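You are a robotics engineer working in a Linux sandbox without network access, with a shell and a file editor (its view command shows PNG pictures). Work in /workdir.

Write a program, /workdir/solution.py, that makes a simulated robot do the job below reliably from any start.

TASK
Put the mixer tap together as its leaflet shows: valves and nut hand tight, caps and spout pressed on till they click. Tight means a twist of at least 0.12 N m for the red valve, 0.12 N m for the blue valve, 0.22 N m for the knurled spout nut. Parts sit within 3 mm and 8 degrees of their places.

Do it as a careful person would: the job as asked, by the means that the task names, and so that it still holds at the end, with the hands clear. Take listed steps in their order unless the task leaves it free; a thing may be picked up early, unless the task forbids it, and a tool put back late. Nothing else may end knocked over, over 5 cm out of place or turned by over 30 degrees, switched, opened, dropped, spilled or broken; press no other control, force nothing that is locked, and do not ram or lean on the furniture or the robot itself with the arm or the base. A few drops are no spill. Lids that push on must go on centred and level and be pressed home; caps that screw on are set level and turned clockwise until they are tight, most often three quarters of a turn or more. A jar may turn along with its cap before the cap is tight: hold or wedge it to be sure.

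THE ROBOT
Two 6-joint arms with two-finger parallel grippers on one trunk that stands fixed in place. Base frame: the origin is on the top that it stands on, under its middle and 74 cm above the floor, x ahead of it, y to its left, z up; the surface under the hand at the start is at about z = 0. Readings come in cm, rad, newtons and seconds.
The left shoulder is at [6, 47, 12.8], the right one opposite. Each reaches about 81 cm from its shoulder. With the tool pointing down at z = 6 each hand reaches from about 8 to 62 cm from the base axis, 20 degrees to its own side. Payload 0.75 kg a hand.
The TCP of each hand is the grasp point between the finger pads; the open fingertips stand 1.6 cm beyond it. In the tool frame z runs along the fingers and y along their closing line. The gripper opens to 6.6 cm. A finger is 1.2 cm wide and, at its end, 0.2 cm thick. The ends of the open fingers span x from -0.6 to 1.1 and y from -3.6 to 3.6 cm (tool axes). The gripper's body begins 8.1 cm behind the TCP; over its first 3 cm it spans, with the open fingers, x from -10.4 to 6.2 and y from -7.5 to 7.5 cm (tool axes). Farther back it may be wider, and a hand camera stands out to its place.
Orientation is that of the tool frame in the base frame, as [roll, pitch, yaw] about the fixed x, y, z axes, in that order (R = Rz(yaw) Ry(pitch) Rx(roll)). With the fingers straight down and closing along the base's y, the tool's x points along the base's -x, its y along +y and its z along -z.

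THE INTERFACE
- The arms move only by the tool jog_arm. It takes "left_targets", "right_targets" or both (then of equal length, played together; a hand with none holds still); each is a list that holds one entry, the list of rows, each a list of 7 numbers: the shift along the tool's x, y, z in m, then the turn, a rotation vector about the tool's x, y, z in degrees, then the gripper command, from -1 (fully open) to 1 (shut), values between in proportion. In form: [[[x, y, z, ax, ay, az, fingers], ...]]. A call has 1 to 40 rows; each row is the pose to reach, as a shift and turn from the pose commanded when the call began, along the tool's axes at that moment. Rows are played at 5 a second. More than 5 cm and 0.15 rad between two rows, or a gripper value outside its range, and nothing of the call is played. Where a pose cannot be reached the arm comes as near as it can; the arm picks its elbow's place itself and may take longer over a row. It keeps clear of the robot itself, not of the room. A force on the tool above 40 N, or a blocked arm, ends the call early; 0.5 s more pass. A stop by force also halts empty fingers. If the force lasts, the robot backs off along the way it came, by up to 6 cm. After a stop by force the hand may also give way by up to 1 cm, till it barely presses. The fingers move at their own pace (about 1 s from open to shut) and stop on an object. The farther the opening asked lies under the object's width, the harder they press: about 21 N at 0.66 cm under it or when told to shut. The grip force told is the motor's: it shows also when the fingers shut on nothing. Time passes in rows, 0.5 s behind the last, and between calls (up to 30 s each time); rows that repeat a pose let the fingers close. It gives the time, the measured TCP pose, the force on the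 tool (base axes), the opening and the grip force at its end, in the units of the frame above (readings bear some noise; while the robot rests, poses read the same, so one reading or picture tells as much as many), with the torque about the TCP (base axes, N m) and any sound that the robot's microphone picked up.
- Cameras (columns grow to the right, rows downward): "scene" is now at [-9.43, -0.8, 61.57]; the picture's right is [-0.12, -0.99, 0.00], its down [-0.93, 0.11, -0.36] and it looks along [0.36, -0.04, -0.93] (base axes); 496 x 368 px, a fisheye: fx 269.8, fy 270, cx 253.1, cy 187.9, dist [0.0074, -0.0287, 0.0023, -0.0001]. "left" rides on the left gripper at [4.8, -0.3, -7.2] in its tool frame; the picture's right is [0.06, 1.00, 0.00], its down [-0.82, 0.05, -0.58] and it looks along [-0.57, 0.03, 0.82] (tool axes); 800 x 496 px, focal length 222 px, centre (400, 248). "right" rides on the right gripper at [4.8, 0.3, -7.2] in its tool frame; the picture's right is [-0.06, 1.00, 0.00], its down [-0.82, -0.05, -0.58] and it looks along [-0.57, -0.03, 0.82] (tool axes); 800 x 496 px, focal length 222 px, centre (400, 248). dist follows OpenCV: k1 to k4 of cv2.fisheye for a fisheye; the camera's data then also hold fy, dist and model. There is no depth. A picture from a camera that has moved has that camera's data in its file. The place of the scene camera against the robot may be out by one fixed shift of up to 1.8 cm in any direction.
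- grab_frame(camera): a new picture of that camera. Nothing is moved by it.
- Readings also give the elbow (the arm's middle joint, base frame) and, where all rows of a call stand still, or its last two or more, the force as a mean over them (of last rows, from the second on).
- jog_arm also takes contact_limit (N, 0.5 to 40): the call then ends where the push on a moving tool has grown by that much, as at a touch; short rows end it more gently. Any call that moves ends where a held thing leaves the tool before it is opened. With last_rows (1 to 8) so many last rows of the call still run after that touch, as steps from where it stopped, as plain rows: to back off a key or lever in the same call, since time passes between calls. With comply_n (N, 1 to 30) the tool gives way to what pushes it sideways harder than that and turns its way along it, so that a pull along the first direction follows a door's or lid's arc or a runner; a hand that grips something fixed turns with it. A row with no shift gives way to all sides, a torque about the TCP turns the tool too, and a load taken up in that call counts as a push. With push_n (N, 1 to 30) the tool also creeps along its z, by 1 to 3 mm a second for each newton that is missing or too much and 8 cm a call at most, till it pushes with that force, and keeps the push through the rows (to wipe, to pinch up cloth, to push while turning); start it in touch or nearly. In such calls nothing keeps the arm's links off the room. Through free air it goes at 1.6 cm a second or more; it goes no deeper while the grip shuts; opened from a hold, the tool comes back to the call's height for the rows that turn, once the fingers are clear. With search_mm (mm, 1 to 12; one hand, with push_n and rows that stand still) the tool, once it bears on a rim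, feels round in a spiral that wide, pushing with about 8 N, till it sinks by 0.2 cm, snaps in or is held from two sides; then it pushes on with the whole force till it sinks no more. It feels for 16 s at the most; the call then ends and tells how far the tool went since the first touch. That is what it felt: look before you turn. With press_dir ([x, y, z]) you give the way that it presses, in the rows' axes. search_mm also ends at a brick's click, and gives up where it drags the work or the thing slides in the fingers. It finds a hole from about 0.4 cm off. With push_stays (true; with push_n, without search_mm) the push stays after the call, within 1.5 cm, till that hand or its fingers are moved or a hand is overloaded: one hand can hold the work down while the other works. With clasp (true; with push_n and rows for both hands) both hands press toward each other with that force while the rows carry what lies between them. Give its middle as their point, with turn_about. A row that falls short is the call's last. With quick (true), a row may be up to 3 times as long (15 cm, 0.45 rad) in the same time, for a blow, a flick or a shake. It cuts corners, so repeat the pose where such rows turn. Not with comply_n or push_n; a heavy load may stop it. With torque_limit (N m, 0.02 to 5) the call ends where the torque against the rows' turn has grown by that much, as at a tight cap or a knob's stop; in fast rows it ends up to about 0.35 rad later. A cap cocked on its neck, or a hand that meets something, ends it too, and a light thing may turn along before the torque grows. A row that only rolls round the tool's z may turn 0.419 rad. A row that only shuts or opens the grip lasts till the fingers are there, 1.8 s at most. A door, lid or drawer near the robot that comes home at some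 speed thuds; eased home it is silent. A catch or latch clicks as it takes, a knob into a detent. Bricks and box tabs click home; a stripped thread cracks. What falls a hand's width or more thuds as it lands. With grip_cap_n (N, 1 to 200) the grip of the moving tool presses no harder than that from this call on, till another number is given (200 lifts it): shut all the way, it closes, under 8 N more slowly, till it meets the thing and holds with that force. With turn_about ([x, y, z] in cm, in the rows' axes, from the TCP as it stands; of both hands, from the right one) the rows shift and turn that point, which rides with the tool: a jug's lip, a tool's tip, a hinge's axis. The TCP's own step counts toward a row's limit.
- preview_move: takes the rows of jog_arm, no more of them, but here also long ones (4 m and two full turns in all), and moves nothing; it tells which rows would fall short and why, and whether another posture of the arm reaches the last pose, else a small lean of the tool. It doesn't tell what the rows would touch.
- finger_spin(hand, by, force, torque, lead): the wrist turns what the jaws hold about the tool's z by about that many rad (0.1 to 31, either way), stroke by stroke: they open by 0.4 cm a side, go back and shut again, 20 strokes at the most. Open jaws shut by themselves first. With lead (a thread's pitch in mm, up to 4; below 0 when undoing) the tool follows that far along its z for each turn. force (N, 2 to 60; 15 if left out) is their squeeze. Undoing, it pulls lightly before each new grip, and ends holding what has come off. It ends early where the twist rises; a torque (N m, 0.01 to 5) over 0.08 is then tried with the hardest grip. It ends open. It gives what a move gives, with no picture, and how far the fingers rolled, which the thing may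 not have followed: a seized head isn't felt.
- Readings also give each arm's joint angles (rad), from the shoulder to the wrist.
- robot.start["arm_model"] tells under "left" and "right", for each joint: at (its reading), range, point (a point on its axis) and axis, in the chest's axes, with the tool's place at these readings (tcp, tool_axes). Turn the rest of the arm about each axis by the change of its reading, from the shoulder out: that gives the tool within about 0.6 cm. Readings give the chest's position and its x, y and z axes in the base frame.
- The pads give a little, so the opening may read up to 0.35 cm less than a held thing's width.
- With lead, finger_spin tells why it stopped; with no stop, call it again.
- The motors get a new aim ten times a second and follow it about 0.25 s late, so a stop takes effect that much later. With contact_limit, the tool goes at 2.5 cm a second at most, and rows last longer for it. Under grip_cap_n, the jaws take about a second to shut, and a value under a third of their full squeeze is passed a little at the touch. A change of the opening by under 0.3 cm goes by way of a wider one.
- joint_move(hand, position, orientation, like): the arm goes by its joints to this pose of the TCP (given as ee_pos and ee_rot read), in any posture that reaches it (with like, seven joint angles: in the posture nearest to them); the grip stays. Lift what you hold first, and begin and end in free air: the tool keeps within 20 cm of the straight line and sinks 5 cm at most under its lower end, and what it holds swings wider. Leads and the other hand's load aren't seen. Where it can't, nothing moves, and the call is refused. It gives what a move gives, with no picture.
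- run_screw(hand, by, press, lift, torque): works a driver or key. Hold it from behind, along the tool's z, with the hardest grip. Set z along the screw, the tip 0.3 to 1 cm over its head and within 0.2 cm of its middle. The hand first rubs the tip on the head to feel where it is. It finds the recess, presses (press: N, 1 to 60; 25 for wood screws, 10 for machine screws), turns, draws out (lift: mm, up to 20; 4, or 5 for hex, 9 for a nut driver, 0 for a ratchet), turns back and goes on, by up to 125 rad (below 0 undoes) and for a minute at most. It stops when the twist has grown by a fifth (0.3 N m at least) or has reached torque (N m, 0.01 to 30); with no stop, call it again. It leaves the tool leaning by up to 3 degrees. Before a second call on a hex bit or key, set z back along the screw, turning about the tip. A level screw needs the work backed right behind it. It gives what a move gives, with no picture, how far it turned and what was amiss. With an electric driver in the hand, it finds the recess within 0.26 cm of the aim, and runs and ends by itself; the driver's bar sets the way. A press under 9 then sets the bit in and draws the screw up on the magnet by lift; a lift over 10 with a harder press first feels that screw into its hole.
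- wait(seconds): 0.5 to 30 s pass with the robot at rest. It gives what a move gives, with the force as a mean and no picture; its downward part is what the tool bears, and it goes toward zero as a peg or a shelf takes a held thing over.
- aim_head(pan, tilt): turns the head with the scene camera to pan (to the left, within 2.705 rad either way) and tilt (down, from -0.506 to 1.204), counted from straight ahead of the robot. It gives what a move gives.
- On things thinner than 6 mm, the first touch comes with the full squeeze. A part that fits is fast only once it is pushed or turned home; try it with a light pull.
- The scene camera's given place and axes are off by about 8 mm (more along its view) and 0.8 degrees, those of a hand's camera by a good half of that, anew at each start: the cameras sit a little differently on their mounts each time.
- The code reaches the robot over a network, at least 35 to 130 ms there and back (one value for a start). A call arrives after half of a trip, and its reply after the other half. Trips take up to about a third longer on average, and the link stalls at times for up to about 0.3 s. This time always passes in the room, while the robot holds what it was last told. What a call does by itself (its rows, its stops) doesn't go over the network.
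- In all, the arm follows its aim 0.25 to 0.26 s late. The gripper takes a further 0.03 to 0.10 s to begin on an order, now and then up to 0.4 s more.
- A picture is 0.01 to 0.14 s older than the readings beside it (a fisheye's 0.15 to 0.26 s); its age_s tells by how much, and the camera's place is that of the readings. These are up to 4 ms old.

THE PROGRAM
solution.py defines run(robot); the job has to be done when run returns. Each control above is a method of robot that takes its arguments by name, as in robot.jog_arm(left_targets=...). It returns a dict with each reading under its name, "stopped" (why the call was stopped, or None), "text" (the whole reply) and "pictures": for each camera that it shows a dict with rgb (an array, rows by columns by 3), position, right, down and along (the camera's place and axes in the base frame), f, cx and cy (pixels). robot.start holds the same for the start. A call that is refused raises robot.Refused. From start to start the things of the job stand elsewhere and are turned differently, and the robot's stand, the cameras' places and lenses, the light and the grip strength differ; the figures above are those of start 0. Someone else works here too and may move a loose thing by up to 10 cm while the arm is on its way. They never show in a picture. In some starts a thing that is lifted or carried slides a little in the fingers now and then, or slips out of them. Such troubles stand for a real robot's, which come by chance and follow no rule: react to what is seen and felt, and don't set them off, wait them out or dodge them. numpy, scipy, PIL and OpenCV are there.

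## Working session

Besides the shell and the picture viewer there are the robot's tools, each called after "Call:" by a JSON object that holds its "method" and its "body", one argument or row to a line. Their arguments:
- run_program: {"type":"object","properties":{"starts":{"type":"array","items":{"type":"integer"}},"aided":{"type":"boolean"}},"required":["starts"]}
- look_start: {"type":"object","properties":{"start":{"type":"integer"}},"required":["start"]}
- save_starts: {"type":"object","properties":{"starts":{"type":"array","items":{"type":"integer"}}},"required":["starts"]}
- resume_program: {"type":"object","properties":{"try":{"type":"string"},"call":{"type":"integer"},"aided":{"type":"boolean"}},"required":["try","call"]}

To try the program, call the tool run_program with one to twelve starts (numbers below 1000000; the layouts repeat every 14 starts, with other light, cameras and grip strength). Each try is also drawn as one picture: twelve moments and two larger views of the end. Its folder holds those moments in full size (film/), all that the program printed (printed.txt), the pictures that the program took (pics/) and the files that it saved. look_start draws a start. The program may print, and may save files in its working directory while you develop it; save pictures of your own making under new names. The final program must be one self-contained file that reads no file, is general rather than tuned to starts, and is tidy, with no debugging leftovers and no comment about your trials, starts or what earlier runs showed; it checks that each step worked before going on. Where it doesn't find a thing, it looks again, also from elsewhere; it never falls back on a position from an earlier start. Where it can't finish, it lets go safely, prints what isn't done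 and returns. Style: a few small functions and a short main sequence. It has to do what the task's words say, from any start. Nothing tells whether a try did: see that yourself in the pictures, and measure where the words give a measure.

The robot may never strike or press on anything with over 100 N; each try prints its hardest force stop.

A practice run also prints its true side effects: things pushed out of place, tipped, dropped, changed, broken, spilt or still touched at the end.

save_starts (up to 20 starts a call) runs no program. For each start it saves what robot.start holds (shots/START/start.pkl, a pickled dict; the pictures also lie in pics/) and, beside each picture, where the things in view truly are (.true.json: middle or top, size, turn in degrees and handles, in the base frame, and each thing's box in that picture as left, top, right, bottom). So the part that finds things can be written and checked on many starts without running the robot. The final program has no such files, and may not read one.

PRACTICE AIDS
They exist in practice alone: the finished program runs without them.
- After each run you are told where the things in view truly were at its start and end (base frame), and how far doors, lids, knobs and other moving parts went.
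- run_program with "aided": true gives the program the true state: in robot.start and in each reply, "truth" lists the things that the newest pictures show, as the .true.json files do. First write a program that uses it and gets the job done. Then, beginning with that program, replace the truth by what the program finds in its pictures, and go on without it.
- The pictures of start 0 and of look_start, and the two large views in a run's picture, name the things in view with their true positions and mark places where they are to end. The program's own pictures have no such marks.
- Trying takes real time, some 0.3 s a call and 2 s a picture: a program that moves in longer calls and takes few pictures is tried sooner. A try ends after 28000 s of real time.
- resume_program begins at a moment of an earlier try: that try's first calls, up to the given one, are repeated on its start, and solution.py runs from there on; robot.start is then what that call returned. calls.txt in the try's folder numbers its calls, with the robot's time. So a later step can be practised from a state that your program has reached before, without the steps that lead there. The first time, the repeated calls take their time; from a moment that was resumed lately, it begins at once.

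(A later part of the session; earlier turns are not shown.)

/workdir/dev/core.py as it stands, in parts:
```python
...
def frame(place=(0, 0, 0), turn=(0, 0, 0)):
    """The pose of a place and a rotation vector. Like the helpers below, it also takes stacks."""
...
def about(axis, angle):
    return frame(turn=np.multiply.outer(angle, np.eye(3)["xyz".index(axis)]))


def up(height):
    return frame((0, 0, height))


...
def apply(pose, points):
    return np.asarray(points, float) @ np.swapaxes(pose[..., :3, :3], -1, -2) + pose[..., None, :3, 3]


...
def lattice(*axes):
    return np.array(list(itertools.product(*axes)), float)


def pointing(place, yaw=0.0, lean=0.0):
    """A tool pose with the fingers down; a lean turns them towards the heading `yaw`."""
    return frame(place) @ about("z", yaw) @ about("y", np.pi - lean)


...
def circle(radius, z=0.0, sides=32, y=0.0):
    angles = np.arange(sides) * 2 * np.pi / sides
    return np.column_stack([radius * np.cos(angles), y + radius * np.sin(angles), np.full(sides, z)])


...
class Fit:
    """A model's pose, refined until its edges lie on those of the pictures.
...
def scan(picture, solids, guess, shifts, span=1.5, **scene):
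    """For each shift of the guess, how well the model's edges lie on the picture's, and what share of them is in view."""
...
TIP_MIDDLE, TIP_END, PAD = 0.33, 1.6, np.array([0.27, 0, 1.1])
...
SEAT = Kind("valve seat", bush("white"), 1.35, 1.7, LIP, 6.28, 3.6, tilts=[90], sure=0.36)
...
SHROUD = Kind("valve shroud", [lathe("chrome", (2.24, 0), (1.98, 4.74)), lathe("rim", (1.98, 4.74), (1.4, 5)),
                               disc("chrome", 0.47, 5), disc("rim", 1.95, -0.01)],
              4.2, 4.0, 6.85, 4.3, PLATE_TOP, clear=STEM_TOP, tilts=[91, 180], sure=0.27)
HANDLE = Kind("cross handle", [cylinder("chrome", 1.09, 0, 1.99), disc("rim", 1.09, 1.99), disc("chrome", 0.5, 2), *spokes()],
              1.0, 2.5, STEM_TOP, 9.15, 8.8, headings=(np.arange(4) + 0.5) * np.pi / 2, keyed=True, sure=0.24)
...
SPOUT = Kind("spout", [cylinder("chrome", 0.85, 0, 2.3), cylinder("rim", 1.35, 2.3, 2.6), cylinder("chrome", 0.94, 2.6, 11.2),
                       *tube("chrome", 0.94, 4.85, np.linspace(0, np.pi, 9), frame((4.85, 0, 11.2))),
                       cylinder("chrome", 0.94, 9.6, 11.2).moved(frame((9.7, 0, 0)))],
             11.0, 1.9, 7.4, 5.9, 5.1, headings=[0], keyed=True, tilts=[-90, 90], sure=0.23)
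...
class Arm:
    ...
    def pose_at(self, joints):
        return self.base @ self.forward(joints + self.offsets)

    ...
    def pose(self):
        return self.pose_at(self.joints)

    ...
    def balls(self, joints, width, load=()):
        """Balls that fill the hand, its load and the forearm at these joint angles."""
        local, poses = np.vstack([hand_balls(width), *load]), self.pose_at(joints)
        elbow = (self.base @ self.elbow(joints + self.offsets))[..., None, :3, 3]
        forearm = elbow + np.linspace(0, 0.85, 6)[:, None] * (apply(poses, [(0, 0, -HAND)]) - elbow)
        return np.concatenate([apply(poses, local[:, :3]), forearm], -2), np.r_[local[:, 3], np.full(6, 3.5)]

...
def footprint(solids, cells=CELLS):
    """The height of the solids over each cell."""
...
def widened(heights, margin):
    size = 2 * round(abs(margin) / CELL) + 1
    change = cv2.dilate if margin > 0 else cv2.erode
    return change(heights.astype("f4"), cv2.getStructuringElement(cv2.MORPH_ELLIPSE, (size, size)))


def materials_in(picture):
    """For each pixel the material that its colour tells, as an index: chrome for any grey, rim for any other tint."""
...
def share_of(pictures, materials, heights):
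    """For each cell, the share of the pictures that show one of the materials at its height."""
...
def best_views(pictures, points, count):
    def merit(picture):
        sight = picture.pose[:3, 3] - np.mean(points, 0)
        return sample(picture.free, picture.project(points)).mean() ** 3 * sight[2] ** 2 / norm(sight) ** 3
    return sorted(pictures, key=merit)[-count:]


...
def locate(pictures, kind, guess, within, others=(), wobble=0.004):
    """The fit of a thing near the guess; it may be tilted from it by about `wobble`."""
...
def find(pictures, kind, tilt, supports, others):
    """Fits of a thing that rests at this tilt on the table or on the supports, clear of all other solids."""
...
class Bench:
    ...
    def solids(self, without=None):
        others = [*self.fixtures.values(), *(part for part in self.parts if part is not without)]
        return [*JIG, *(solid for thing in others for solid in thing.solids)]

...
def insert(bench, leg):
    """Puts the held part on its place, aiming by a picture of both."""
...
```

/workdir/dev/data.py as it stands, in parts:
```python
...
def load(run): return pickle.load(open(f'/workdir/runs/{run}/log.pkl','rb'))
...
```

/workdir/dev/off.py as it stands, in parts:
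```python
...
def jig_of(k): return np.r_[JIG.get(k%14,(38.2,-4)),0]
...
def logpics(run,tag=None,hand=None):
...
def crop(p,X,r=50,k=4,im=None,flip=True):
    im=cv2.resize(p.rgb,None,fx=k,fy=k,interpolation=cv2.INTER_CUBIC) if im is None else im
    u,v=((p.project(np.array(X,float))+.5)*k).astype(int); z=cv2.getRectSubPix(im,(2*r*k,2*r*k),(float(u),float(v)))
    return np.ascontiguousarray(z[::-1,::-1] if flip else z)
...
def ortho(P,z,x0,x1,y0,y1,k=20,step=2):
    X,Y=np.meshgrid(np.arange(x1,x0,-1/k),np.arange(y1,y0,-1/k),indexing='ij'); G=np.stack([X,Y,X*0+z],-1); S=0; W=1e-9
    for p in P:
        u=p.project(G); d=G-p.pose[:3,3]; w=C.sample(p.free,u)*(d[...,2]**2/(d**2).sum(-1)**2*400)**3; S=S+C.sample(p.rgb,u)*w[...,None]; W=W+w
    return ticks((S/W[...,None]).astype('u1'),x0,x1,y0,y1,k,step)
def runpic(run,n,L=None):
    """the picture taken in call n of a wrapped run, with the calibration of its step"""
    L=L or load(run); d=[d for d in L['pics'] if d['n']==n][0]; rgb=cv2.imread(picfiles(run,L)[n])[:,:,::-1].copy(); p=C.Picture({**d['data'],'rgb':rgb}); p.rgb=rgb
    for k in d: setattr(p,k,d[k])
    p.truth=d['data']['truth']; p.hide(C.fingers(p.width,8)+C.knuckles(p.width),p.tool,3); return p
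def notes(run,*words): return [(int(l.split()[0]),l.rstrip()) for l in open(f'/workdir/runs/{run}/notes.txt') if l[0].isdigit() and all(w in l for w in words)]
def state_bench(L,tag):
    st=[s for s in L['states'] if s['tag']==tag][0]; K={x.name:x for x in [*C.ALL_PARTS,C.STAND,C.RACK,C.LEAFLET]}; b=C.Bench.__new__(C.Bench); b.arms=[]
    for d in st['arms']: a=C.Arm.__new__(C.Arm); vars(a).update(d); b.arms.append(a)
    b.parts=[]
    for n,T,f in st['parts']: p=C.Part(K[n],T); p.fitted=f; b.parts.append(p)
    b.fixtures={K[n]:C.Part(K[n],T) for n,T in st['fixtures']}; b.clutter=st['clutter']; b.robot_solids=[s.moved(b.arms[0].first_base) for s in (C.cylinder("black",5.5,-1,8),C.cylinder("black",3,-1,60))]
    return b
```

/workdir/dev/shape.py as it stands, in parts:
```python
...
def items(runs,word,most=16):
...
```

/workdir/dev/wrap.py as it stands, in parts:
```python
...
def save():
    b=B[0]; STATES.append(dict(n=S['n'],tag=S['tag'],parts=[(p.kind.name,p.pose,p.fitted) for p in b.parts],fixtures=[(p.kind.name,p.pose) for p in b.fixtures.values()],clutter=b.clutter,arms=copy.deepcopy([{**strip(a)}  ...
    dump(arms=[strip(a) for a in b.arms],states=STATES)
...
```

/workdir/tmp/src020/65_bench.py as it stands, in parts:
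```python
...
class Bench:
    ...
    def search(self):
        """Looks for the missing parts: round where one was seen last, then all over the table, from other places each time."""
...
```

```bash
cd /workdir/dev; cat > tilts.py <<'E'
"""true pose of the named part per call: run n0 n1 name"""
from off import *
run,n0,n1,name=sys.argv[1],int(sys.argv[2]),int(sys.argv[3]),sys.argv[4]; L=load(run); J=jig_of(int(run.split('start')[1]))
for c in L['calls']:
    if n0<=c['n']<=n1:
        r=c['r']; h='left' if 'left_targets' in c['kw'] else 'right' if 'right_targets' in c['kw'] else None
        if not h: print(c['n'],c['name']); continue
        p=np.array(r[h+'_ee_pos']); T=[t for t in r.get('truth',[]) if name in t['name']]
        t=min(T,key=lambda t:np.linalg.norm((np.array(t['centre'])-p)[:2])) if T else None
        print(c['n'],h[0],len(c['kw'][h+'_targets'][0]),p-J,'F',np.array(r[h+'_contact_force']),'w',r[h+'_width'],'g',r[h+'_grasp_force'],*(('|',np.array(t['centre'])-J,t['foot_top_z'][0],'tilt',t['tilt'],t['yaw']) if t else ()))
E
python tilts.py 020_start38 1003 1012 spout; python tilts.py 020_start30 1304 1312 spout; python tilts.py 020_start40 587 602 handle; for s in 28 29 32 36 37 39 41; do n=$(grep "spout+0: grip" ../runs/020_start$s/notes.txt | cut -d' ' -f1); python tilts.py 020_start$s $n $((n+3)) spout | sed 's/.*w /w /;s/|.*tilt//' | tr '\n' ';'; echo; done
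```

```text
1003 r 3 [  5.31 -22.41  12.63] F [0.  0.2 3. ] w 3.7 g 0.0 | [  9.7 -22.5   9.1] 0.6 tilt 0 90.0
1004 r 1 [  5.31 -22.43  12.6 ] F [-0.7  0.1  4.7] w 1.8 g 21.9 | [  9.7 -22.5   9.1] 0.6 tilt 0 90.0
1005 r 5 [  5.28 -22.47  15.51] F [-0.1  1.3 -5.9] w 1.8 g 21.0 | [  9.7 -22.6  12. ] 3.4 tilt 0 90.0
1006 r 23 [ 2.1  -8.79 27.42] F [-5.2 -4.9 -5.9] w 1.8 g 22.3 | [ 1.  -5.  23.6] 14.5 tilt 5 -165.0
1007 r 16 [-3.    0.63 21.06] F [5.  6.8 2. ] w 1.8 g 22.2 | [0.  0.  5.7] 4.1 tilt 0 -143.0
1008 grab_frame
1009 r 5 [-0.49 -0.21 21.17] F [-5.7 -5.8 -6.2] w 1.8 g 22.0 | [0.  0.  5.7] 4.1 tilt 0 -143.0
1010 r 3 [-0.4   0.35 20.21] F [-5.4 -4.9 -4.8] w 1.8 g 22.0 | [0.  0.  5.7] 4.1 tilt 0 -143.0
1011 r 4 [-0.17  0.47 19.31] F [-6.  -6.8 -2.4] w 1.8 g 21.9 | [0.  0.  5.7] 4.1 tilt 0 -143.0
1012 r 4 [-0.16  0.47 19.31] F [-3.2 -1.9  1.5] w 1.8 g 21.9 | [0.  0.  5.7] 4.1 tilt 0 -143.0
1304 r 2 [  5.18 -22.77  12.76] F [2.5 0.7 2.7] w 3.7 g 0.0 | [  9.7 -22.5   9.1] 0.6 tilt 0 90.0
1305 r 1 [  5.17 -22.78  12.71] F [-0.2  0.2  7.2] w 1.79 g 32.9 | [  9.7 -22.5   9.1] 0.6 tilt 0 90.0
1306 r 5 [  5.02 -22.79  15.52] F [-0.3  0.3 -5.1] w 1.79 g 33.4 | [  9.6 -22.6  12. ] 3.4 tilt 1 90.0
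1307 r 23 [  2.2  -10.15  27.79] F [-6.4 -5.3 -5.6] w 1.79 g 33.2 | [ 1.1 -5.2 23.9] 15.0 tilt 3 -165.0
1308 r 17 [-2.3  -0.92 21.53] F [5.5 8.6 1. ] w 1.79 g 32.5 | [0.  0.  5.7] 4.1 tilt 0 54.0
1309 grab_frame
1310 r 4 [-0.42 -1.34 21.58] F [-4.9 -5.4 -4.2] w 1.79 g 32.8 | [0.  0.  5.7] 4.1 tilt 0 54.0
1311 r 3 [-0.33 -1.13 20.33] F [-4.9 -6.  -4.2] w 1.79 g 33.0 | [0.  0.  5.7] 4.1 tilt 0 54.0
1312 r 4 [ 0.02 -1.04 19.56] F [-6.1 -7.  -3.7] w 1.79 g 33.3 | [0.  0.  5.7] 4.1 tilt 0 54.0
587 l 2 [ 0.26  9.36 12.41] F [ 11.2 -12.8   2.5] w 2.49 g 28.8 | [-0.1  9.  11.3] 10.3 tilt 1 89.0
588 l 2 [ 0.24  9.34 11.77] F [ 2.7 -0.2  2.1] w 2.49 g 29.6 | [-0.1  9.  10.7] 9.6 tilt 1 89.0
589 l 2 [ 0.24  9.31 11.29] F [ 8.3 -6.1  5.1] w 2.49 g 28.7 | [-0.1  9.  10.2] 9.1 tilt 1 89.0
590 l 1 [-0.24  9.3  10.75] F [ 1.  -1.5  2.9] w 3.68 g 0.1 | [-0.1  9.   9.8] 8.8 tilt 0 94.0
591 l 6 [-0.39  9.58 13.64] F [-0.2  2.  -3.3] w 3.68 g 0.1 | [-0.1  9.3 12. ] 9.4 tilt 26 90.0
592 l 3 [-0.37  9.19 14.58] F [-0.3  1.2 -3.1] w 3.68 g 0.1 | [-0.2  9.3 12. ] 9.4 tilt 24 89.0
593 l 1 [-2.21 11.13 14.5 ] F [ 6.7 -7.2  2.8] w 3.68 g 0.0 | [-0.2  9.3 12. ] 9.4 tilt 24 89.0
594 grab_frame
595 l 3 [ 1.54  7.18 14.93] F [-8.1  8.8 -3.7] w 3.68 g 0.1 | [-0.2  9.3 12. ] 9.4 tilt 24 89.0
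596 grab_frame
597 l 1 [ 1.97  7.08 16.07] F [-6.8  9.  -2.1] w 3.68 g 0.0 | [-0.2  9.3 12. ] 9.4 tilt 24 89.0
598 grab_frame
599 l 3 [-1.09  9.75 15.82] F [ 7.7 -8.7  3. ] w 3.68 g 0.0 | [-0.2  9.3 12. ] 9.4 tilt 24 90.0
600 grab_frame
601 l 1 [-1.21  9.86 15.82] F [ 7.6 -9.   2.9] w 4.89 g 0.0 | [-0.2  9.3 12. ] 9.4 tilt 24 90.0
602 l 2 [-1.33  9.95 16.02] F [-3.5  5.7 -2.9] w 4.89 g 0.1 | [-0.2  9.3 12. ] 9.4 tilt 24 90.0
w 1.78 g 32.9  0 90.0;w 1.78 g 32.9  0 90.0;w 1.78 g 32.7  1 -166.0;w 1.78 g 32.9  0 38.0;
w 1.81 g 32.4  0 90.0;w 1.81 g 32.9  1 90.0;w 1.81 g 33.0  6 -164.0;w 1.81 g 32.7  0 30.0;
w 1.82 g 32.7  1 90.0;w 1.82 g 32.9  1 90.0;w 1.82 g 33.0  7 -165.0;w 1.82 g 32.9  0 -92.0;
w 1.81 g 31.0  0 90.0;w 1.81 g 30.8  1 90.0;w 1.81 g 31.2  6 -165.0;w 1.81 g 31.3  0 85.0;
w 1.82 g 32.9  1 89.0;w 1.81 g 33.3  1 89.0;w 1.81 g 33.3  1 -166.0;w 1.81 g 33.5  0 -128.0;
w 1.84 g 24.3  0 90.0;w 1.84 g 24.2  1 90.0;w 1.84 g 24.8  8 -165.0;w 1.84 g 23.7  0 170.0;
w 1.79 g 32.8  0 90.0;w 1.79 g 33.2  0 90.0;w 1.79 g 33.1  6 -164.0;w 1.79 g 33.1  0 41.0;
```

```bash
cd /workdir/dev; cat > /tmp/v1.py <<'E'
import sys; sys.path.insert(0,'/workdir/dev')
from off import *
from core import *
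ims=[]
for run,ns in (('020_start38',(1008,1152)),('020_start30',(1309,)),('020_start37',(None,))):
    L=load(run)
    for n in ns:
        n=n or notes(run,'spout+0: hold')[0][0]
        p=runpic(run,n,L); im=cv2.resize(p.rgb[60:460,270:530],None,fx=1.5,fy=1.5,interpolation=cv2.INTER_CUBIC)[::-1,::-1]; ims.append(im)
save('a',np.hstack(ims))
E
python /tmp/v1.py
```

```text
(no output)
```

View /workdir/tmp/a.png

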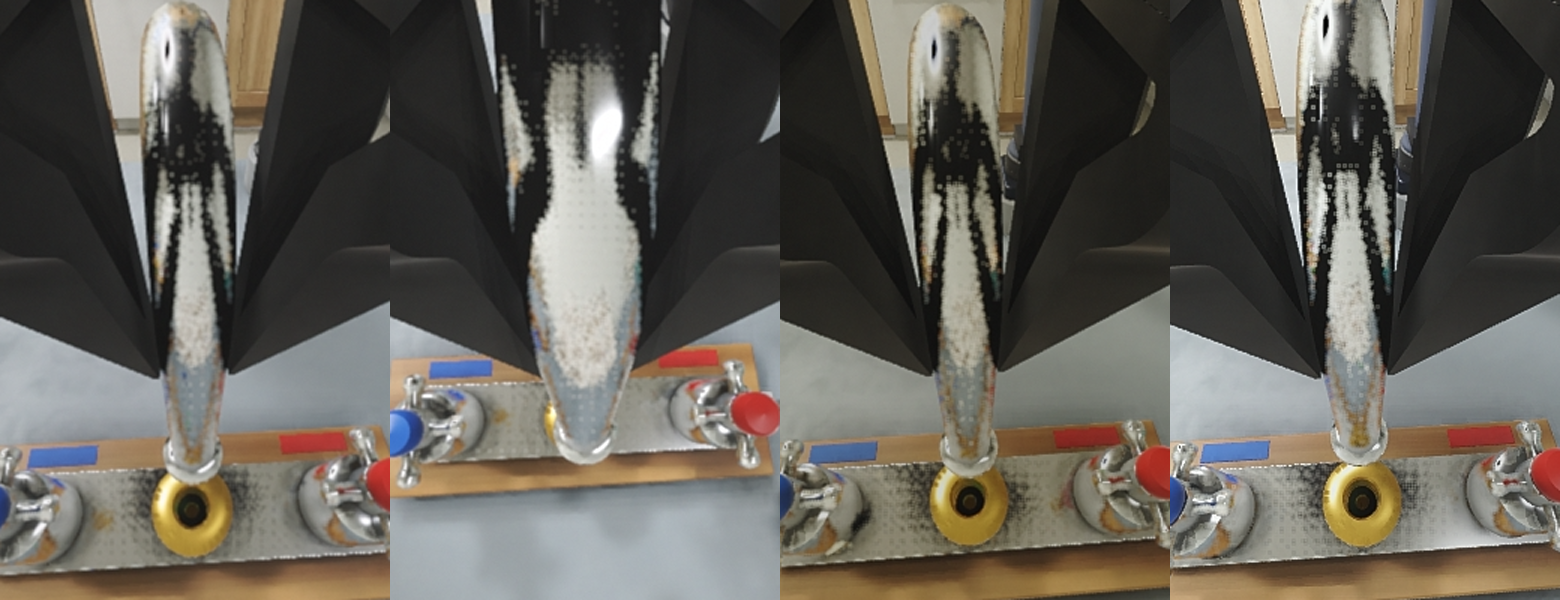

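```bash
cd /workdir/dev; export OMP_NUM_THREADS=1 OPENBLAS_NUM_THREADS=1; cat > offh.py <<'E'
"""offline: multi-start fits of the held spout"""
from off import *
from core import *
import re
for run in sorted(os.path.basename(d) for d in glob.glob('/workdir/runs/02*')+glob.glob('/workdir/runs/018*')+glob.glob('/workdir/runs/017*')):
    N=notes(run,'spout+0: hold') if os.path.exists(f'/workdir/runs/{run}/notes.txt') else []
    if not N: continue
    L=load(run); J=jig_of(int(run.split('start')[1]))
    for n,l in N[:3]:
        p=runpic(run,n,L); lean=np.radians(round(float(notes(run,'spout+0: LEG')[0][1].split()[-1])))
        hold=inv(up(.35*abs(lean))@pointing((0,0,11),0,lean)@frame(-PAD)); pivot=p.tool@frame(PAD)
        tr=[t for c in L['calls'] if c['n']==n for t in c['r'].get('truth',[]) if 'swan' in t['name']]
        out=[]
        for a in np.radians(np.arange(-6,15,2.)):
            f=Fit([p],SPOUT.solids,pivot@about('y',a)@inv(pivot)@p.tool@hold,(.15,.06,.15,.01,.03,.01),(4,3,2,2),pivot=pivot)
            out.append((f.quality,np.degrees(np.arctan2(-f.pose[0,2],f.pose[2,2])),f.pose))
        q,t,T=max(out,key=lambda o:o[0])
        print(run[:3],run[9:],n,'true',*((np.array(tr[0]['centre'])-J,tr[0]['tilt']) if tr else ()),'est',apply(T,[(4.7,0,8.5)])[0],'%.1f'%t,' '.join('%.0f:%.0f'%(o[1],100*o[0]) for o in out))
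E
timeout 550 python offh.py
```

```text
017 12 859 true [-6.8  0.1 17.7] 0 est [-6.52  0.07 16.35] 13.6 14:31 17:29 17:29 20:29 21:27 24:24 26:26 28:26 29:26 31:26 33:25
017 12 880 true [-7.   0.1 17.4] 1 est [-6.66  0.08 15.79] 15.5 14:29 15:31 18:28 19:26 22:24 24:23 26:22 27:27 29:27 32:25 33:27
017 7 764 true [-7.2  0.1 17.8] 1 est [-7.17  0.03 17.65] -0.6 -5:39 -3:39 -1:41 -0:40 2:35 4:35 6:36 8:34 11:34 12:34 14:33
018 10 847 true [-7.2  0.  17.7] 0 est [-7.13  0.05 17.48] -0.4 -5:39 -3:47 -1:46 -0:50 2:45 3:37 6:34 8:35 10:33 11:33 14:33
018 15 766 true [-7.7  0.  17.6] 1 est [-6.81  0.01 16.24] 14.9 14:34 15:35 18:31 18:33 21:33 24:32 25:33 28:30 30:32 31:31 34:29
018 25 855 true [-7.   0.  17.5] 0 est [-6.55 -0.04 16.1 ] 13.2 13:28 16:28 17:28 20:28 22:27 24:26 26:27 28:25 29:26 31:25 34:22
018 3 720 true [-7.5  0.1 17.5] 1 est [-6.53  0.03 16.46] 12.9 13:32 16:31 16:30 19:27 22:19 24:22 26:23 28:22 30:24 32:26 34:25
018 7 794 true [-7.3  0.  17.7] 1 est [-7.25 -0.03 17.55] 0.3 -4:39 -2:41 -0:45 0:45 2:39 4:35 7:36 8:36 10:32 13:30 14:33
018 9 666 true [-6.7  0.  17.7] 0 est [-6.88 -0.01 17.67] -0.3 -5:43 -3:49 -2:50 -0:57 1:49 4:43 6:43 8:42 10:40 12:39 13:37
020 28 806 true [-6.8  0.1 17.5] 1 est [-6.95  0.11 17.32] 3.1 -5:35 -4:34 -1:36 1:39 3:43 4:43 6:38 8:34 11:33 13:34 15:35
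020 29 761 true [-7.4  0.  17.3] 2 est [-6.54 -0.03 16.24] 13.6 14:39 16:37 19:35 20:34 22:31 24:23 25:23 28:25 30:23 32:25 35:18
020 30 1309 true [-6.7  0.1 17.6] 4 est [-6.67  0.08 17.5 ] 3.4 -6:33 -4:33 -1:37 1:46 3:51 4:49 5:43 8:39 10:31 12:34 14:34
020 30 1342 true [-7.1 -0.2 16.8] 6 est [-7.06 -0.18 16.6 ] 5.8 -7:31 -5:33 -3:34 0:37 2:40 3:44 5:48 6:49 8:43 10:37 12:32
020 30 1375 true [-6.9  0.2 17.3] 7 est [-6.87  0.21 17.11] 6.6 -9:32 -7:32 -5:30 -3:30 0:37 2:37 3:44 6:46 7:48 8:43 10:38
020 32 766 true [-7.3 -0.1 17.6] 0 est [-6.48 -0.12 16.47] 13.3 13:38 16:37 18:38 19:33 22:25 24:28 25:27 28:27 30:27 32:17 35:20
020 36 691 true [-7.3  0.2 17.6] 2 est [-6.6   0.08 16.39] 14.0 14:36 16:34 17:33 20:31 22:28 24:28 26:27 27:25 29:25 32:25 34:24
020 37 766 true [-7.   0.2 17.7] 0 est [-7.07  0.11 17.68] -0.6 -5:46 -3:51 -1:54 -0:51 2:42 4:35 6:36 8:33 11:29 13:35 14:33
020 38 1008 true [-7.1  0.1 17.1] 5 est [-7.06  0.18 17.1 ] 5.3 -5:31 -3:31 -0:36 3:45 3:49 5:53 6:49 8:43 9:40 13:33 15:33
020 38 1040 true [-6.8  0.  17.2] 4 est [-6.84  0.09 17.24] 3.8 -9:34 -6:30 -4:32 -1:38 1:46 3:52 4:52 5:49 7:43 8:38 12:28
020 38 1073 true [-7.   0.  17.1] 5 est [-7.01  0.07 16.99] 5.1 -10:14 -8:25 -6:32 -3:32 -1:40 1:41 2:48 5:51 5:52 7:41 9:34
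020 39 699 true [-7.1 -0.1 17.6] 1 est [-6.63 -0.14 16.2 ] 13.7 14:37 17:30 17:31 21:30 22:28 24:26 26:26 28:23 30:24 32:25 34:26
020 41 705 true [-7.3  0.1 17.6] 1 est [-6.53  0.03 16.43] 13.2 13:35 16:33 18:25 20:27 22:26 24:25 26:26 29:28 30:28 32:29 34:30
```

```bash
cd /workdir/dev; cat > leans.py <<'E'
"""true tilt of the held part at the first look against the lean of the grip"""
import glob,re,collections,sys
R=collections.defaultdict(lambda:collections.defaultdict(list))
for f in sorted(g for a in sys.argv[1:] for g in glob.glob(f'/workdir/runs/{a}*/notes.txt')):
    lean=None
    for l in open(f):
        if ': LEG' in l and 'None' not in l: lean=round(float(l.split()[-1])); got=False
        if 'to table' in l: lean=None
        m=re.search(r' (\w+)[+-]\d: hold .* tilt (\d+)',l)
        if m and lean is not None: R[m[1]][lean].append(int(m[2])); lean=None
for k,v in R.items(): print(k,'|'.join(f' {a}: {" ".join(map(str,sorted(b)))} ' for a,b in sorted(v.items())))
E
python leans.py 017 018 020; grep -v "tap \|located\|bore" ../runs/020_start33/notes.txt | sed -n '/plate+0: STEP/,$p' | head -50 | cut -c1-150
```

```text
plate  0: 0 0 0 0 0 0 0 0 0 0 0 0 0 1 1 1 1 1 1 1 1 | 10: 0 | 18: 0 | 30: 1 
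seat  0: 0 0 0 0 0 0 1 1 1 1 1 1 1 | 10: 0 0 0 0 0 0 0 0 0 0 0 0 0 0 0 0 1 1 1 1 | 18: 0 0 0 0 0 0 | 20: 1 1 1 | 26: 1 | 30: 0 | 36: 0 0 
limiter  0: 0 0 0 0 1 1 | 10: 0 0 1 1 1 1 1 | 18: 0 0 0 0 0 1 | 20: 0 0 0 1 
ring  0: 0 0 0 0 0 1 1 1 1 2 3 3 | 10: 0 0 0 0 0 1 1 1 1 1 1 2 4 4 9 9 
valve  0: 0 0 0 0 0 0 0 0 0 0 0 1 1 1 1 1 1 1 1 1 1 1 1 1 2 2 3 | 18: 1 1 1 1 | 20: 0 1 | 26: 1 1 
nut  0: 0 0 0 0 0 0 0 0 0 0 0 1 1 1 1 1 1 3 
shroud  0: 0 0 0 0 0 0 0 0 0 0 0 0 0 1 1 1 1 1 1 1 1 | 10: 0 0 0 0 1 | 18: 0 | 20: 1 | 30: 1 
handle  0: 0 1 1 1 1 1 1 2 2 2 2 2 2 2 3 3 5 | 1: 2 | 2: 2 | 3: 2 | 10: 0 0 1 1 1 1 1 2 2 3 3 6 10 | 18: 4 | 20: 11 11 19 | 26: 1 5 11 13 | 30: 1 | 36: 1 
cap  0: 0 0 0 0 0 0 0 0 0 0 0 0 0 0 1 | 10: 0 0 0 0 0 1 1 3 | 18: 0 | 20: 0 0 0 1 1 1 1 2 | 30: 0 1 
spout  0: 0 0 0 1 1 4 5 | 10: 0 0 1 1 1 1 2 2 | 18: 33 | 20: 13 14 | 26: 30 | 68: 1 
76 128s plate+0: STEP cover plate 0.00
76 128s plate+0: to table 0.25 right [-22.00 -6.00 0.00] 0.00
84 170s plate+0: down [-0.05 -0.07 -0.19] [-0.40 -0.10 1.60]
85 172s plate+0: width 2.30
85 172s plate+0: grip 2.30 [-0.07 0.00 -0.21]
88 175s plate+0: hold 0.53 111 [-0.01 -0.01 0.06 -0.14 -0.57 0.01] | true [-22.20 3.00 2.20] tilt 0 yaw 165.00
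92 181s plate+0: LEG 1.26 right [-18.99 4.69 0.17] 0.11
101 192s plate+0: down [-0.01 0.07 0.88] [0.80 -0.40 22.00]
101 192s plate+0: TROUBLE the hand does not get down to the cover plate
104 196s plate+0: LEG 1.62 right [-20.17 4.08 0.12] 0.08
114 211s plate+0: down [-0.07 -0.02 0.02] [0.80 1.40 2.10]
115 212s plate+0: width 5.19
115 212s plate+0: grip 5.19 [-0.02 0.00 -0.03]
117 216s plate+0: TROUBLE the right hand lost what it held
131 236s plate+0: found cover plate 0.49 [-17.82 -0.54 0.13] 0.07
131 236s plate+0: LEG 3.10 left [-17.82 -0.54 0.13] 18.07
141 258s plate+0: down [0.20 -0.13 0.08] [-1.70 5.90 1.50]
142 259s plate+0: width 5.16
142 259s plate+0: grip 5.16 [0.40 0.00 -0.02]
144 262s plate+0: TROUBLE the left hand lost what it held
161 290s plate+0: found cover plate 0.51 [-17.80 -0.33 0.08] 0.15
161 290s plate+0: LEG 3.19 right [-17.80 -0.33 0.08] 18.14
170 305s plate+0: down [0.02 -0.03 -0.07] [0.30 0.90 2.20]
171 307s plate+0: width 5.15
171 307s plate+0: grip 5.15 [0.05 0.00 -0.18]
176 318s plate+0: hold 0.59 264 [-0.01 -0.00 0.10 -0.11 -0.43 0.18] | true [0.00 2.30 8.50] tilt 0 yaw 90.00
182 325s plate+0: hop [-0.02 0.09 4.52] | true [0.00 -0.10 4.40] tilt 1 yaw 90.00
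183 326s plate+0: step [0.05 0.27 3.84] | true [0.10 0.10 3.90] tilt 0 yaw 90.00
184 327s plate+0: step [0.03 0.21 3.40] | true [0.00 0.00 3.50] tilt 1 yaw 90.00
185 328s plate+0: step [0.03 0.22 2.99] | true [0.10 0.00 3.10] tilt 0 yaw 90.00
186 329s plate+0: step [0.00 0.13 2.39] | true [0.00 -0.10 2.50] tilt 0 yaw 90.00
192 334s plate+0: seen 0.59 [0.00 -0.05 -0.07 -0.48 -0.21 -0.12] | true [0.00 -0.10 2.50] tilt 0 yaw 90.00
192 334s seat+9: STEP valve seat 9.00
192 334s seat+9: LEG 1.36 left [14.52 20.44 -0.04] 10.00
202 351s seat+9: down [0.02 0.04 -0.07] [0.50 -1.00 2.30]
203 352s seat+9: width 1.57
203 352s seat+9: grip 1.57 [-0.11 0.00 -0.30]
206 357s seat+9: hold 0.62 43 [-0.01 -0.01 -0.01 -0.02 0.09 0.00] | true [1.00 -2.00 8.20] tilt 0 yaw -70.00
209 361s seat+9: hop [-0.13 0.01 6.00] | true [-0.10 0.00 6.00] tilt 0 yaw -70.00
215 366s seat+9: seen 0.24 [-0.11 0.02 2.81 0.58 -1.23 0.00] | true [0.10 0.10 3.60] tilt 0 yaw -80.00
215 366s seat-9: STEP valve seat -9.00
215 366s seat-9: LEG 6.99 right [10.90 6.74 0.04] 36.00
226 384s seat-9: down [-0.04 0.01 0.07] [0.90 0.90 2.10]
227 385s seat-9: width 1.57
227 385s seat-9: grip 1.57 [0.00 0.00 0.00]
231 391s seat-9: hold 0.57 44 [-0.03 -0.00 0.06 -0.01 0.26 0.01] | true [1.80 1.60 8.80] tilt 0 yaw -45.00
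235 396s seat-9: hop [-0.02 -0.04 6.09] | true [0.00 -0.10 6.10] tilt 1 yaw -45.00
241 401s seat-9: seen 0.14 [-0.43 -0.23 2.13 -0.03 0.00 -0.00] | true [0.00 0.00 3.60] tilt 0 yaw -47.00
245 404s seat-9: seen 0.40 [-0.64 -0.45 2.20 -13.18 19.50 -0.29] | true [0.00 0.00 3.60] tilt 0 yaw -47.00
245 404s seat-9: TROUBLE the valve seat does not sit on its place
```

```bash
cd /workdir/dev; grep "cap+9" ../runs/020_start28/notes.txt | grep -v "tap " | cut -c1-150; echo; grep "cap+9" ../runs/020_start37/notes.txt | grep -v "tap \|located" | cut -c1-150 | head -14; echo;  grep "handle" ../runs/020_start38/notes.txt | grep -v "tap \|step\|width" | cut -c1-150 | head -50
```

```text
692 1083s cap+9: STEP red index cap 9.00
692 1083s cap+9: LEG 2.23 right [-33.11 -25.15 0.06] 18.00
695 1090s cap+9: located 0.69 [0.18 -0.23 0.03]
697 1092s cap+9: located 0.67 [0.01 -0.02 0.09]
701 1096s cap+9: down [0.09 -0.05 1.52] [1.30 0.60 2.80]
703 1098s cap+9: down [0.09 -0.08 1.48] [1.20 -0.10 2.60]
705 1099s cap+9: down [0.10 -0.11 1.45] [0.80 0.30 2.20]
707 1100s cap+9: down [0.12 -0.15 1.42] [1.20 0.90 1.60]
707 1100s cap+9: TROUBLE the hand does not get down to the red index cap
709 1104s cap+9: LEG 2.42 right [-32.92 -25.41 0.19] 10.00
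711 1107s cap+9: located 0.77 [-0.02 0.01 0.06]
713 1109s cap+9: located 0.75 [0.02 -0.01 -0.07]
717 1113s cap+9: down [0.00 0.02 -0.00] [-0.90 0.70 4.10]
718 1114s cap+9: width 2.07
718 1114s cap+9: grip 2.07 [-0.02 0.00 -0.04]
724 1133s cap+9: hold 0.62 38 [-0.06 -0.00 0.15 0.01 -0.81 0.00] | true [-0.60 -2.70 13.40] tilt 1 yaw 21.00
727 1137s cap+9: hop [0.04 0.06 11.37] | true [0.00 0.20 11.50] tilt 0 yaw 21.00
728 1139s cap+9: press  | true [0.10 0.30 10.70] tilt 24 yaw 15.00
729 1141s cap+9: press  | true [0.10 0.30 10.60] tilt 25 yaw 14.00
730 1143s cap+9: press  | true [0.10 0.30 10.60] tilt 25 yaw 14.00
732 1146s cap+9: TROUBLE the red index cap did not go in
735 1155s cap+9: hold 0.73 37 [-0.05 -0.00 -0.09 0.00 0.23 0.00] | true [-27.00 -2.80 1.40] tilt 26 yaw -151.00
741 1163s cap+9: LEG 2.06 right [-26.98 -11.81 0.00] 18.00
743 1166s cap+9: located 0.68 [0.02 -0.10 0.11]
745 1167s cap+9: located 0.67 [0.01 -0.03 0.10]
749 1172s cap+9: down [-0.05 0.01 0.08] [-0.20 0.90 3.10]
750 1173s cap+9: width 2.00
750 1173s cap+9: grip 2.00 [0.01 0.00 0.04]
753 1179s cap+9: hold 0.72 36 [-0.02 0.03 -0.00 -0.03 -0.54 0.01] | true [1.20 2.20 13.00] tilt 0 yaw -180.00
757 1185s cap+9: hop [-0.02 0.06 11.52] | true [0.00 0.10 11.40] tilt 1 yaw -179.00
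761 1190s cap+9: hop [-0.02 -0.07 11.06] | true [0.00 0.00 11.00] tilt 1 yaw -179.00
762 1192s cap+9: press snap | true [0.00 0.00 10.80] tilt 0 yaw -180.00
769 1199s cap+9: seen 0.43 [0.01 -0.00 0.06 0.22 0.13 -0.00] | true [0.00 0.00 10.90] tilt 0 yaw -180.00

675 1052s cap+9: STEP red index cap 9.00
675 1052s cap+9: LEG 0.98 right [-31.32 -15.21 -0.01] 10.00
683 1065s cap+9: down [-0.05 0.04 0.04] [-0.40 0.70 4.10]
684 1066s cap+9: width 2.04
684 1066s cap+9: grip 2.04 [0.03 0.00 0.00]
688 1074s cap+9: hold 0.73 35 [0.01 0.01 -0.02 -0.01 -0.33 0.00] | true [1.70 1.70 13.70] tilt 0 yaw 34.00
692 1079s cap+9: hop [-0.01 0.12 11.35] | true [0.10 0.10 11.40] tilt 0 yaw 35.00
693 1081s cap+9: press  | true [0.10 0.20 10.90] tilt 15 yaw 36.00
694 1084s cap+9: press  | true [0.10 0.10 10.70] tilt 16 yaw 36.00
695 1086s cap+9: press  | true [0.10 0.10 10.70] tilt 15 yaw 37.00
696 1087s cap+9: TROUBLE the red index cap did not go in
698 1092s cap+9: hold 0.68 35 [0.01 -0.00 0.10 0.00 0.64 0.00] | true [-26.70 1.80 1.00] tilt 17 yaw 67.00
704 1100s cap+9: LEG 1.12 right [-27.05 -6.96 0.00] 10.00
712 1108s cap+9: down [-0.02 -0.06 -0.14] [0.10 1.00 2.90]

76 127s survey: found cross handle 0.47 [-10.69 31.84 -0.03] 0.01
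76 127s survey: found cross handle 0.24 [24.15 -48.42 -0.04] 0.00
638 1092s handle+9: STEP cross handle 9.00
638 1092s handle+9: LEG 1.05 right [24.15 -48.42 -0.04] 10.00
641 1100s handle+9: located 0.02 [0.92 -0.48 0.01]
641 1100s handle+9: TROUBLE the cross handle is not where it was
699 1198s handle+9: found cross handle 0.25 [-24.82 -49.97 -0.03] 0.00
699 1198s handle+9: LEG 0.66 right [-24.82 -49.97 -0.03] 0.00
702 1236s handle+9: located 0.06 [-0.47 -0.27 -0.01]
702 1236s handle+9: TROUBLE the cross handle is not where it was
760 1338s handle+9: found cross handle 0.26 [-26.38 -50.03 -0.05] 0.00
760 1338s handle+9: LEG 2.77 right [-26.38 -50.03 -0.05] 10.00
763 1376s handle+9: located 0.03 [-1.01 -0.89 0.02]
763 1376s handle+9: TROUBLE the cross handle is not where it was
822 1482s handle+9: found cross handle 0.27 [-26.16 -50.04 -0.00] 0.00
822 1482s handle+9: LEG 3.06 right [-26.16 -50.04 -0.00] 10.00
825 1520s handle+9: located 0.05 [0.38 -0.36 -0.00]
825 1520s handle+9: TROUBLE the cross handle is not where it was
883 1621s handle+9: found cross handle 0.38 [-21.13 0.27 0.02] 0.00
883 1621s handle+9: LEG 0.62 right [-21.13 0.27 0.02] 0.00
886 1658s handle+9: located 0.36 [0.12 0.07 0.02]
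888 1659s handle+9: located 0.34 [-0.01 0.00 0.00]
892 1664s handle+9: down [0.02 0.01 -0.03] [0.10 1.00 3.70]
893 1665s handle+9: grip 2.51 [0.00 0.00 -0.13]
896 1671s handle+9: hold 0.36 172 [-0.01 0.01 0.05 -0.05 1.77 0.23] | true [2.10 1.60 13.60] tilt 1 yaw -179.00
900 1676s handle+9: hop [-0.03 0.14 11.40] | true [-0.10 0.20 11.50] tilt 1 yaw -179.00
905 1682s handle+9: hop [0.04 -0.16 11.29] | true [0.00 -0.10 11.40] tilt 0 yaw -179.00
914 1690s handle+9: seen 0.35 [0.00 -0.00 -0.08 0.31 0.09 -0.18] | true [-0.10 0.00 8.80] tilt 0 yaw -180.00
914 1690s handle-9: STEP cross handle -9.00
914 1690s handle-9: LEG 6.03 right [-10.69 31.84 -0.03] 29.99
917 1699s handle-9: located 0.40 [0.13 0.05 0.03]
919 1700s handle-9: located 0.36 [-0.03 -0.01 0.06]
923 1705s handle-9: down [-0.15 -0.14 -0.48] [-2.80 -13.10 -0.60]
925 1707s handle-9: down [-0.17 0.05 0.14] [2.00 3.80 1.10]
926 1708s handle-9: grip 2.73 [0.00 0.00 0.14]
930 1719s handle-9: hold 0.33 147 [-0.06 -0.04 0.16 0.11 0.58 -0.19] | true [1.80 1.60 13.00] tilt 1 yaw -180.00
934 1724s handle-9: hop [0.11 0.00 11.16] | true [0.10 0.00 10.90] tilt 2 yaw -179.00
943 1732s handle-9: seen 0.33 [-0.01 -0.00 -0.06 1.34 -1.61 0.18] | true [0.00 0.00 8.80] tilt 0 yaw -179.00
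```

```bash
cd /workdir/dev; export OMP_NUM_THREADS=1 OPENBLAS_NUM_THREADS=1; grep -h "survey: found" ../runs/020_start*/notes.txt | awk '{k=$5" "$6; q=$7; if ($6 ~ /^0/) {k=$5; q=$6} else if ($6=="index") {k=$5" cap"; q=$8}; a[k]=a[k]" "q} END {for (k in a) print k, a[k]}' | while read l; do echo $l | tr ' ' '\n' | sort | tr '\n' ' '; echo; done | sed 's/0\././g'
cat > /tmp/v1.py <<'E'
import sys; sys.path.insert(0,'/workdir/dev')
from off import *
from core import *
run='020_start38'; L=load(run); b=state_bench(L,'plate+0'); A={a.name:a for a in b.arms}; P=logpics(run,'survey')
for p in P: p.arm=A[p.hand]; p.pose=p.arm.pose_at(p.joints)@p.arm.mount; p.materials=materials_in(p)
b.parts=[p for p in b.parts if p.kind not in (HANDLE,SHROUD,SEAT)]
others=[*b.solids(),*b.robot_solids]
floor=widened(footprint([]),.4); free=(widened(footprint(others),.4)==0)
shown=share_of(P,['chrome','black'],floor+.5)*free
allowed=free&(widened(widened(shown>.45,-.5),1)>0)
o=ortho(P,.5,-42,42,-50,50,k=8,step=10)
s=cv2.resize(np.dstack([shown*255,allowed*120,free*80]).clip(0,255).astype('u1')[::-1,::-1],None,fx=2,fy=2)
save('a',np.hstack([o[:672,:800],s]))
for f in find(P,HANDLE,0,[],others): print(f.quality,f.count,f.pose[:3,3])
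T=frame((-21.1,.3,0))@about('z',np.radians(171)); V=best_views(P,apply(T,HANDLE.balls[:,:3]),5); print(locate(V,HANDLE,T,.4,others).quality)
E
time python /tmp/v1.py
```

```text
.40 .40 .42 .44 .45 .48 .48 .50 .51 .52 .53 .54 .54 .55 .56 .56 .57 .58 .59 .61 .61 .63 .64 .65 seat valve 
.44 .48 .53 .58 .60 .62 .64 .66 .68 .68 .72 .72 cap red 
.38 .50 .53 .56 .58 .59 .59 .59 .60 .60 .60 .64 blue valve 
.40 .41 .41 .42 .42 .42 .44 .44 .45 .46 .46 .46 .46 .47 .47 .47 .48 .48 .48 .48 .49 .49 .50 .51 .52 .52 .54 .54 .54 .54 .56 .56 .58 .58 .59 .61 ring seal 
.29 .33 .34 .35 .36 .37 .38 .38 .39 .40 .40 .41 .41 .42 .44 .45 .45 .46 .46 .48 .48 .48 .53 shroud valve 
.26 .33 .35 .37 .37 .37 .37 .38 .39 .39 .40 .41 spout 
.39 .41 .42 .42 .42 .45 .45 .45 .47 .47 .50 .54 cover plate 
.21 .24 .31 .32 .32 .34 .34 .35 .36 .37 .38 .38 .39 .41 .41 .42 .42 .42 .43 .43 .45 .46 .46 .47 cross handle 
.33 .38 .42 .43 .44 .46 .51 .54 .54 .56 .57 .58 red valve 
.35 .49 .49 .50 .51 .51 .52 .52 .52 .56 .62 .64 nut spout 
.43 .45 .49 .54 .56 .57 .57 .58 .60 .60 .61 .64 flow limiter 
.48 .50 .54 .54 .54 .56 .59 .63 .66 .66 .72 .73 blue cap 
0.4674094927594271 359 [-10.69  31.84  -0.03]
0.23528843201725527 93 [ 24.15 -48.42  -0.04]
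0.20124750347469206 137 [ 17.66 -49.89  -0.02]
0.18962157384072156 137 [-22.7  -50.01  -0.  ]
0.2197032035724767 121 [ 19.16 -48.23  -0.02]
0.19036023745506395 112 [ 33.1  -50.04  -0.02]
0.35766198918180714
real	0m29.402s
user	0m28.953s
sys	0m0.603s
```

View /workdir/tmp/a.png

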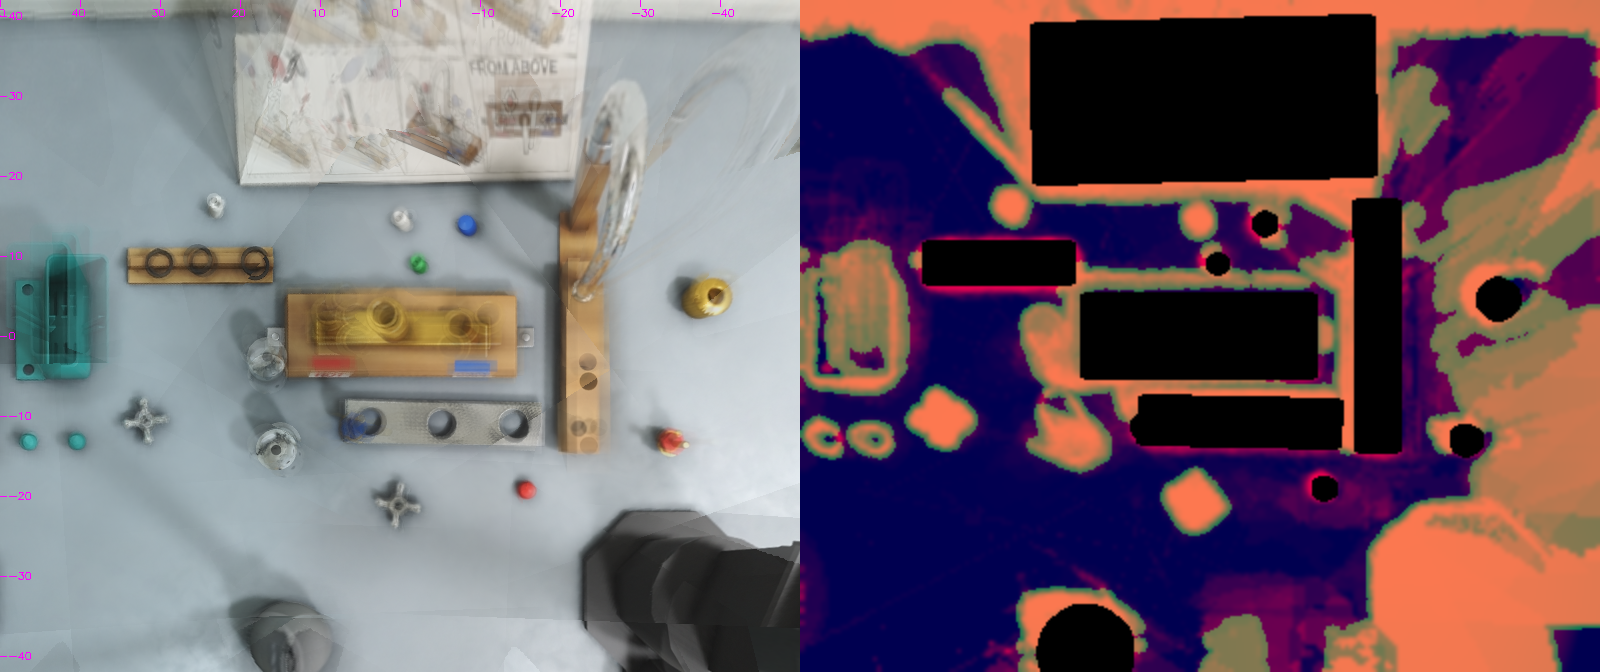

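```bash
cd /workdir/dev; export OMP_NUM_THREADS=1 OPENBLAS_NUM_THREADS=1; cat offb.py | head -30; cat > /tmp/v1.py <<'E'
import sys; sys.path.insert(0,'/workdir/dev')
from off import *
from core import *
run='020_start38'; L=load(run); b=state_bench(L,'plate+0'); A={a.name:a for a in b.arms}; P=logpics(run,'survey')
for p in P: p.arm=A[p.hand]; p.pose=p.arm.pose_at(p.joints)@p.arm.mount
ims=[]
for place,yaw in (((-21.1,.3,0),171),((-10.7,31.8,0),6),((24.15,-48.4,0),0),((-22.7,-50,0),0)):
    V=best_views(P,place+circle(2.5,1,sides=8),4); sh=lattice(np.arange(-1,1.1,.25),np.arange(-1,1.1,.25),[0])
    for v in V:
        S=np.array([np.prod(scan(v,HANDLE.solids,frame(place)@about('z',a),sh),0) for a in np.radians([0,22.5,45,67.5])])
        d=v.pose[:3,3]-place; print(place,'dist %.0f sin %.2f'%(norm(d),d[2]/norm(d)),S.max(1)); ims.append(crop(v,place,r=40,k=2))
save('a',np.vstack([np.hstack(ims[:8]),np.hstack(ims[8:])]))
E
time python /tmp/v1.py
```

```text
"""offline: bench from the pictures of run 015"""
from det import *
import aid
C.note=lambda *a:print('  ',*[np.round(x,2) if isinstance(x,(float,np.ndarray)) else x for x in a])
def bench(k,cache=True):
    f=f'/workdir/tmp/bench{k}.pkl'; P,A,L=calibrated(f'015_start{k}')
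    b=Bench.__new__(Bench); b.arms=list(A.values()); [setattr(a,"failures",[]) for a in b.arms]; b.parts,b.fixtures,b.clutter=[],{},[]; base=b.arms[0].first_base
    b.robot_solids=[s.moved(base) for s in (cylinder("black", 5.5, -1, 8), cylinder("black", 3, -1, 60))]; b.in_hand=None
    K={x.name:x for x in [*ALL_PARTS,STAND,RACK,LEAFLET]}
    if cache and os.path.exists(f):
        parts,fix,b.clutter=pickle.load(open(f,'rb')); b.parts=[Part(K[n],T) for n,T in parts]; b.fixtures={K[n]:Part(K[n],T) for n,T in fix}
    else:
        b.take_stock(P,False); b.clutter=unknown_things(P,b.solids())
        pickle.dump(([(p.kind.name,p.pose) for p in b.parts],[(p.kind.name,p.pose) for p in b.fixtures.values()],b.clutter),open(f,'wb'))
    return b,P
if __name__=='__main__':
  for k in map(int,sys.argv[1:]):
    t0=time.time(); b,P=bench(k,False); T=truths(P,k); J=jig_of(k)
    print(k,'%.0fs'%(time.time()-t0),'missing',[x.name for x in b.missing()],'err %.2f'%max(err(T,p.kind,p.pose,J) for p in b.parts),'clutter',len(b.clutter),[(*s.middle[:2].round().astype(int).tolist(),int(s.points[:,2].max())) for s in b.clutter if s.points[:,2].max()>3 or abs(s.middle[1])<36],flush=True)
(-21.1, 0.3, 0) dist 31 sin 0.93 [0.29 0.22 0.19 0.29]
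(-21.1, 0.3, 0) dist 30 sin 0.96 [0.3  0.25 0.22 0.26]
(-21.1, 0.3, 0) dist 29 sin 0.99 [0.3  0.22 0.2  0.27]
(-21.1, 0.3, 0) dist 29 sin 0.99 [0.31 0.27 0.26 0.29]
(-10.7, 31.8, 0) dist 33 sin 0.89 [0.36 0.34 0.31 0.35]
(-10.7, 31.8, 0) dist 31 sin 0.93 [0.35 0.31 0.25 0.28]
(-10.7, 31.8, 0) dist 30 sin 0.96 [0.37 0.35 0.28 0.31]
(-10.7, 31.8, 0) dist 30 sin 0.99 [0.28 0.25 0.21 0.2 ]
(24.15, -48.4, 0) dist 61 sin 0.47 [0.31 0.24 0.19 0.26]
(24.15, -48.4, 0) dist 76 sin 0.28 [0.2  0.29 0.27 0.21]
(24.15, -48.4, 0) dist 95 sin 0.32 [0.25 0.34 0.3  0.27]
(24.15, -48.4, 0) dist 59 sin 0.39 [0.17 0.16 0.15 0.16]
(-22.7, -50, 0) dist 91 sin 0.33 [0.38 0.23 0.24 0.3 ]
(-22.7, -50, 0) dist 43 sin 0.75 [0.17 0.12 0.14 0.26]
(-22.7, -50, 0) dist 50 sin 0.60 [0.33 0.28 0.27 0.3 ]
(-22.7, -50, 0) dist 46 sin 0.64 [0.31 0.29 0.2  0.27]
real	0m2.465s
user	0m2.317s
sys	0m0.212s
```

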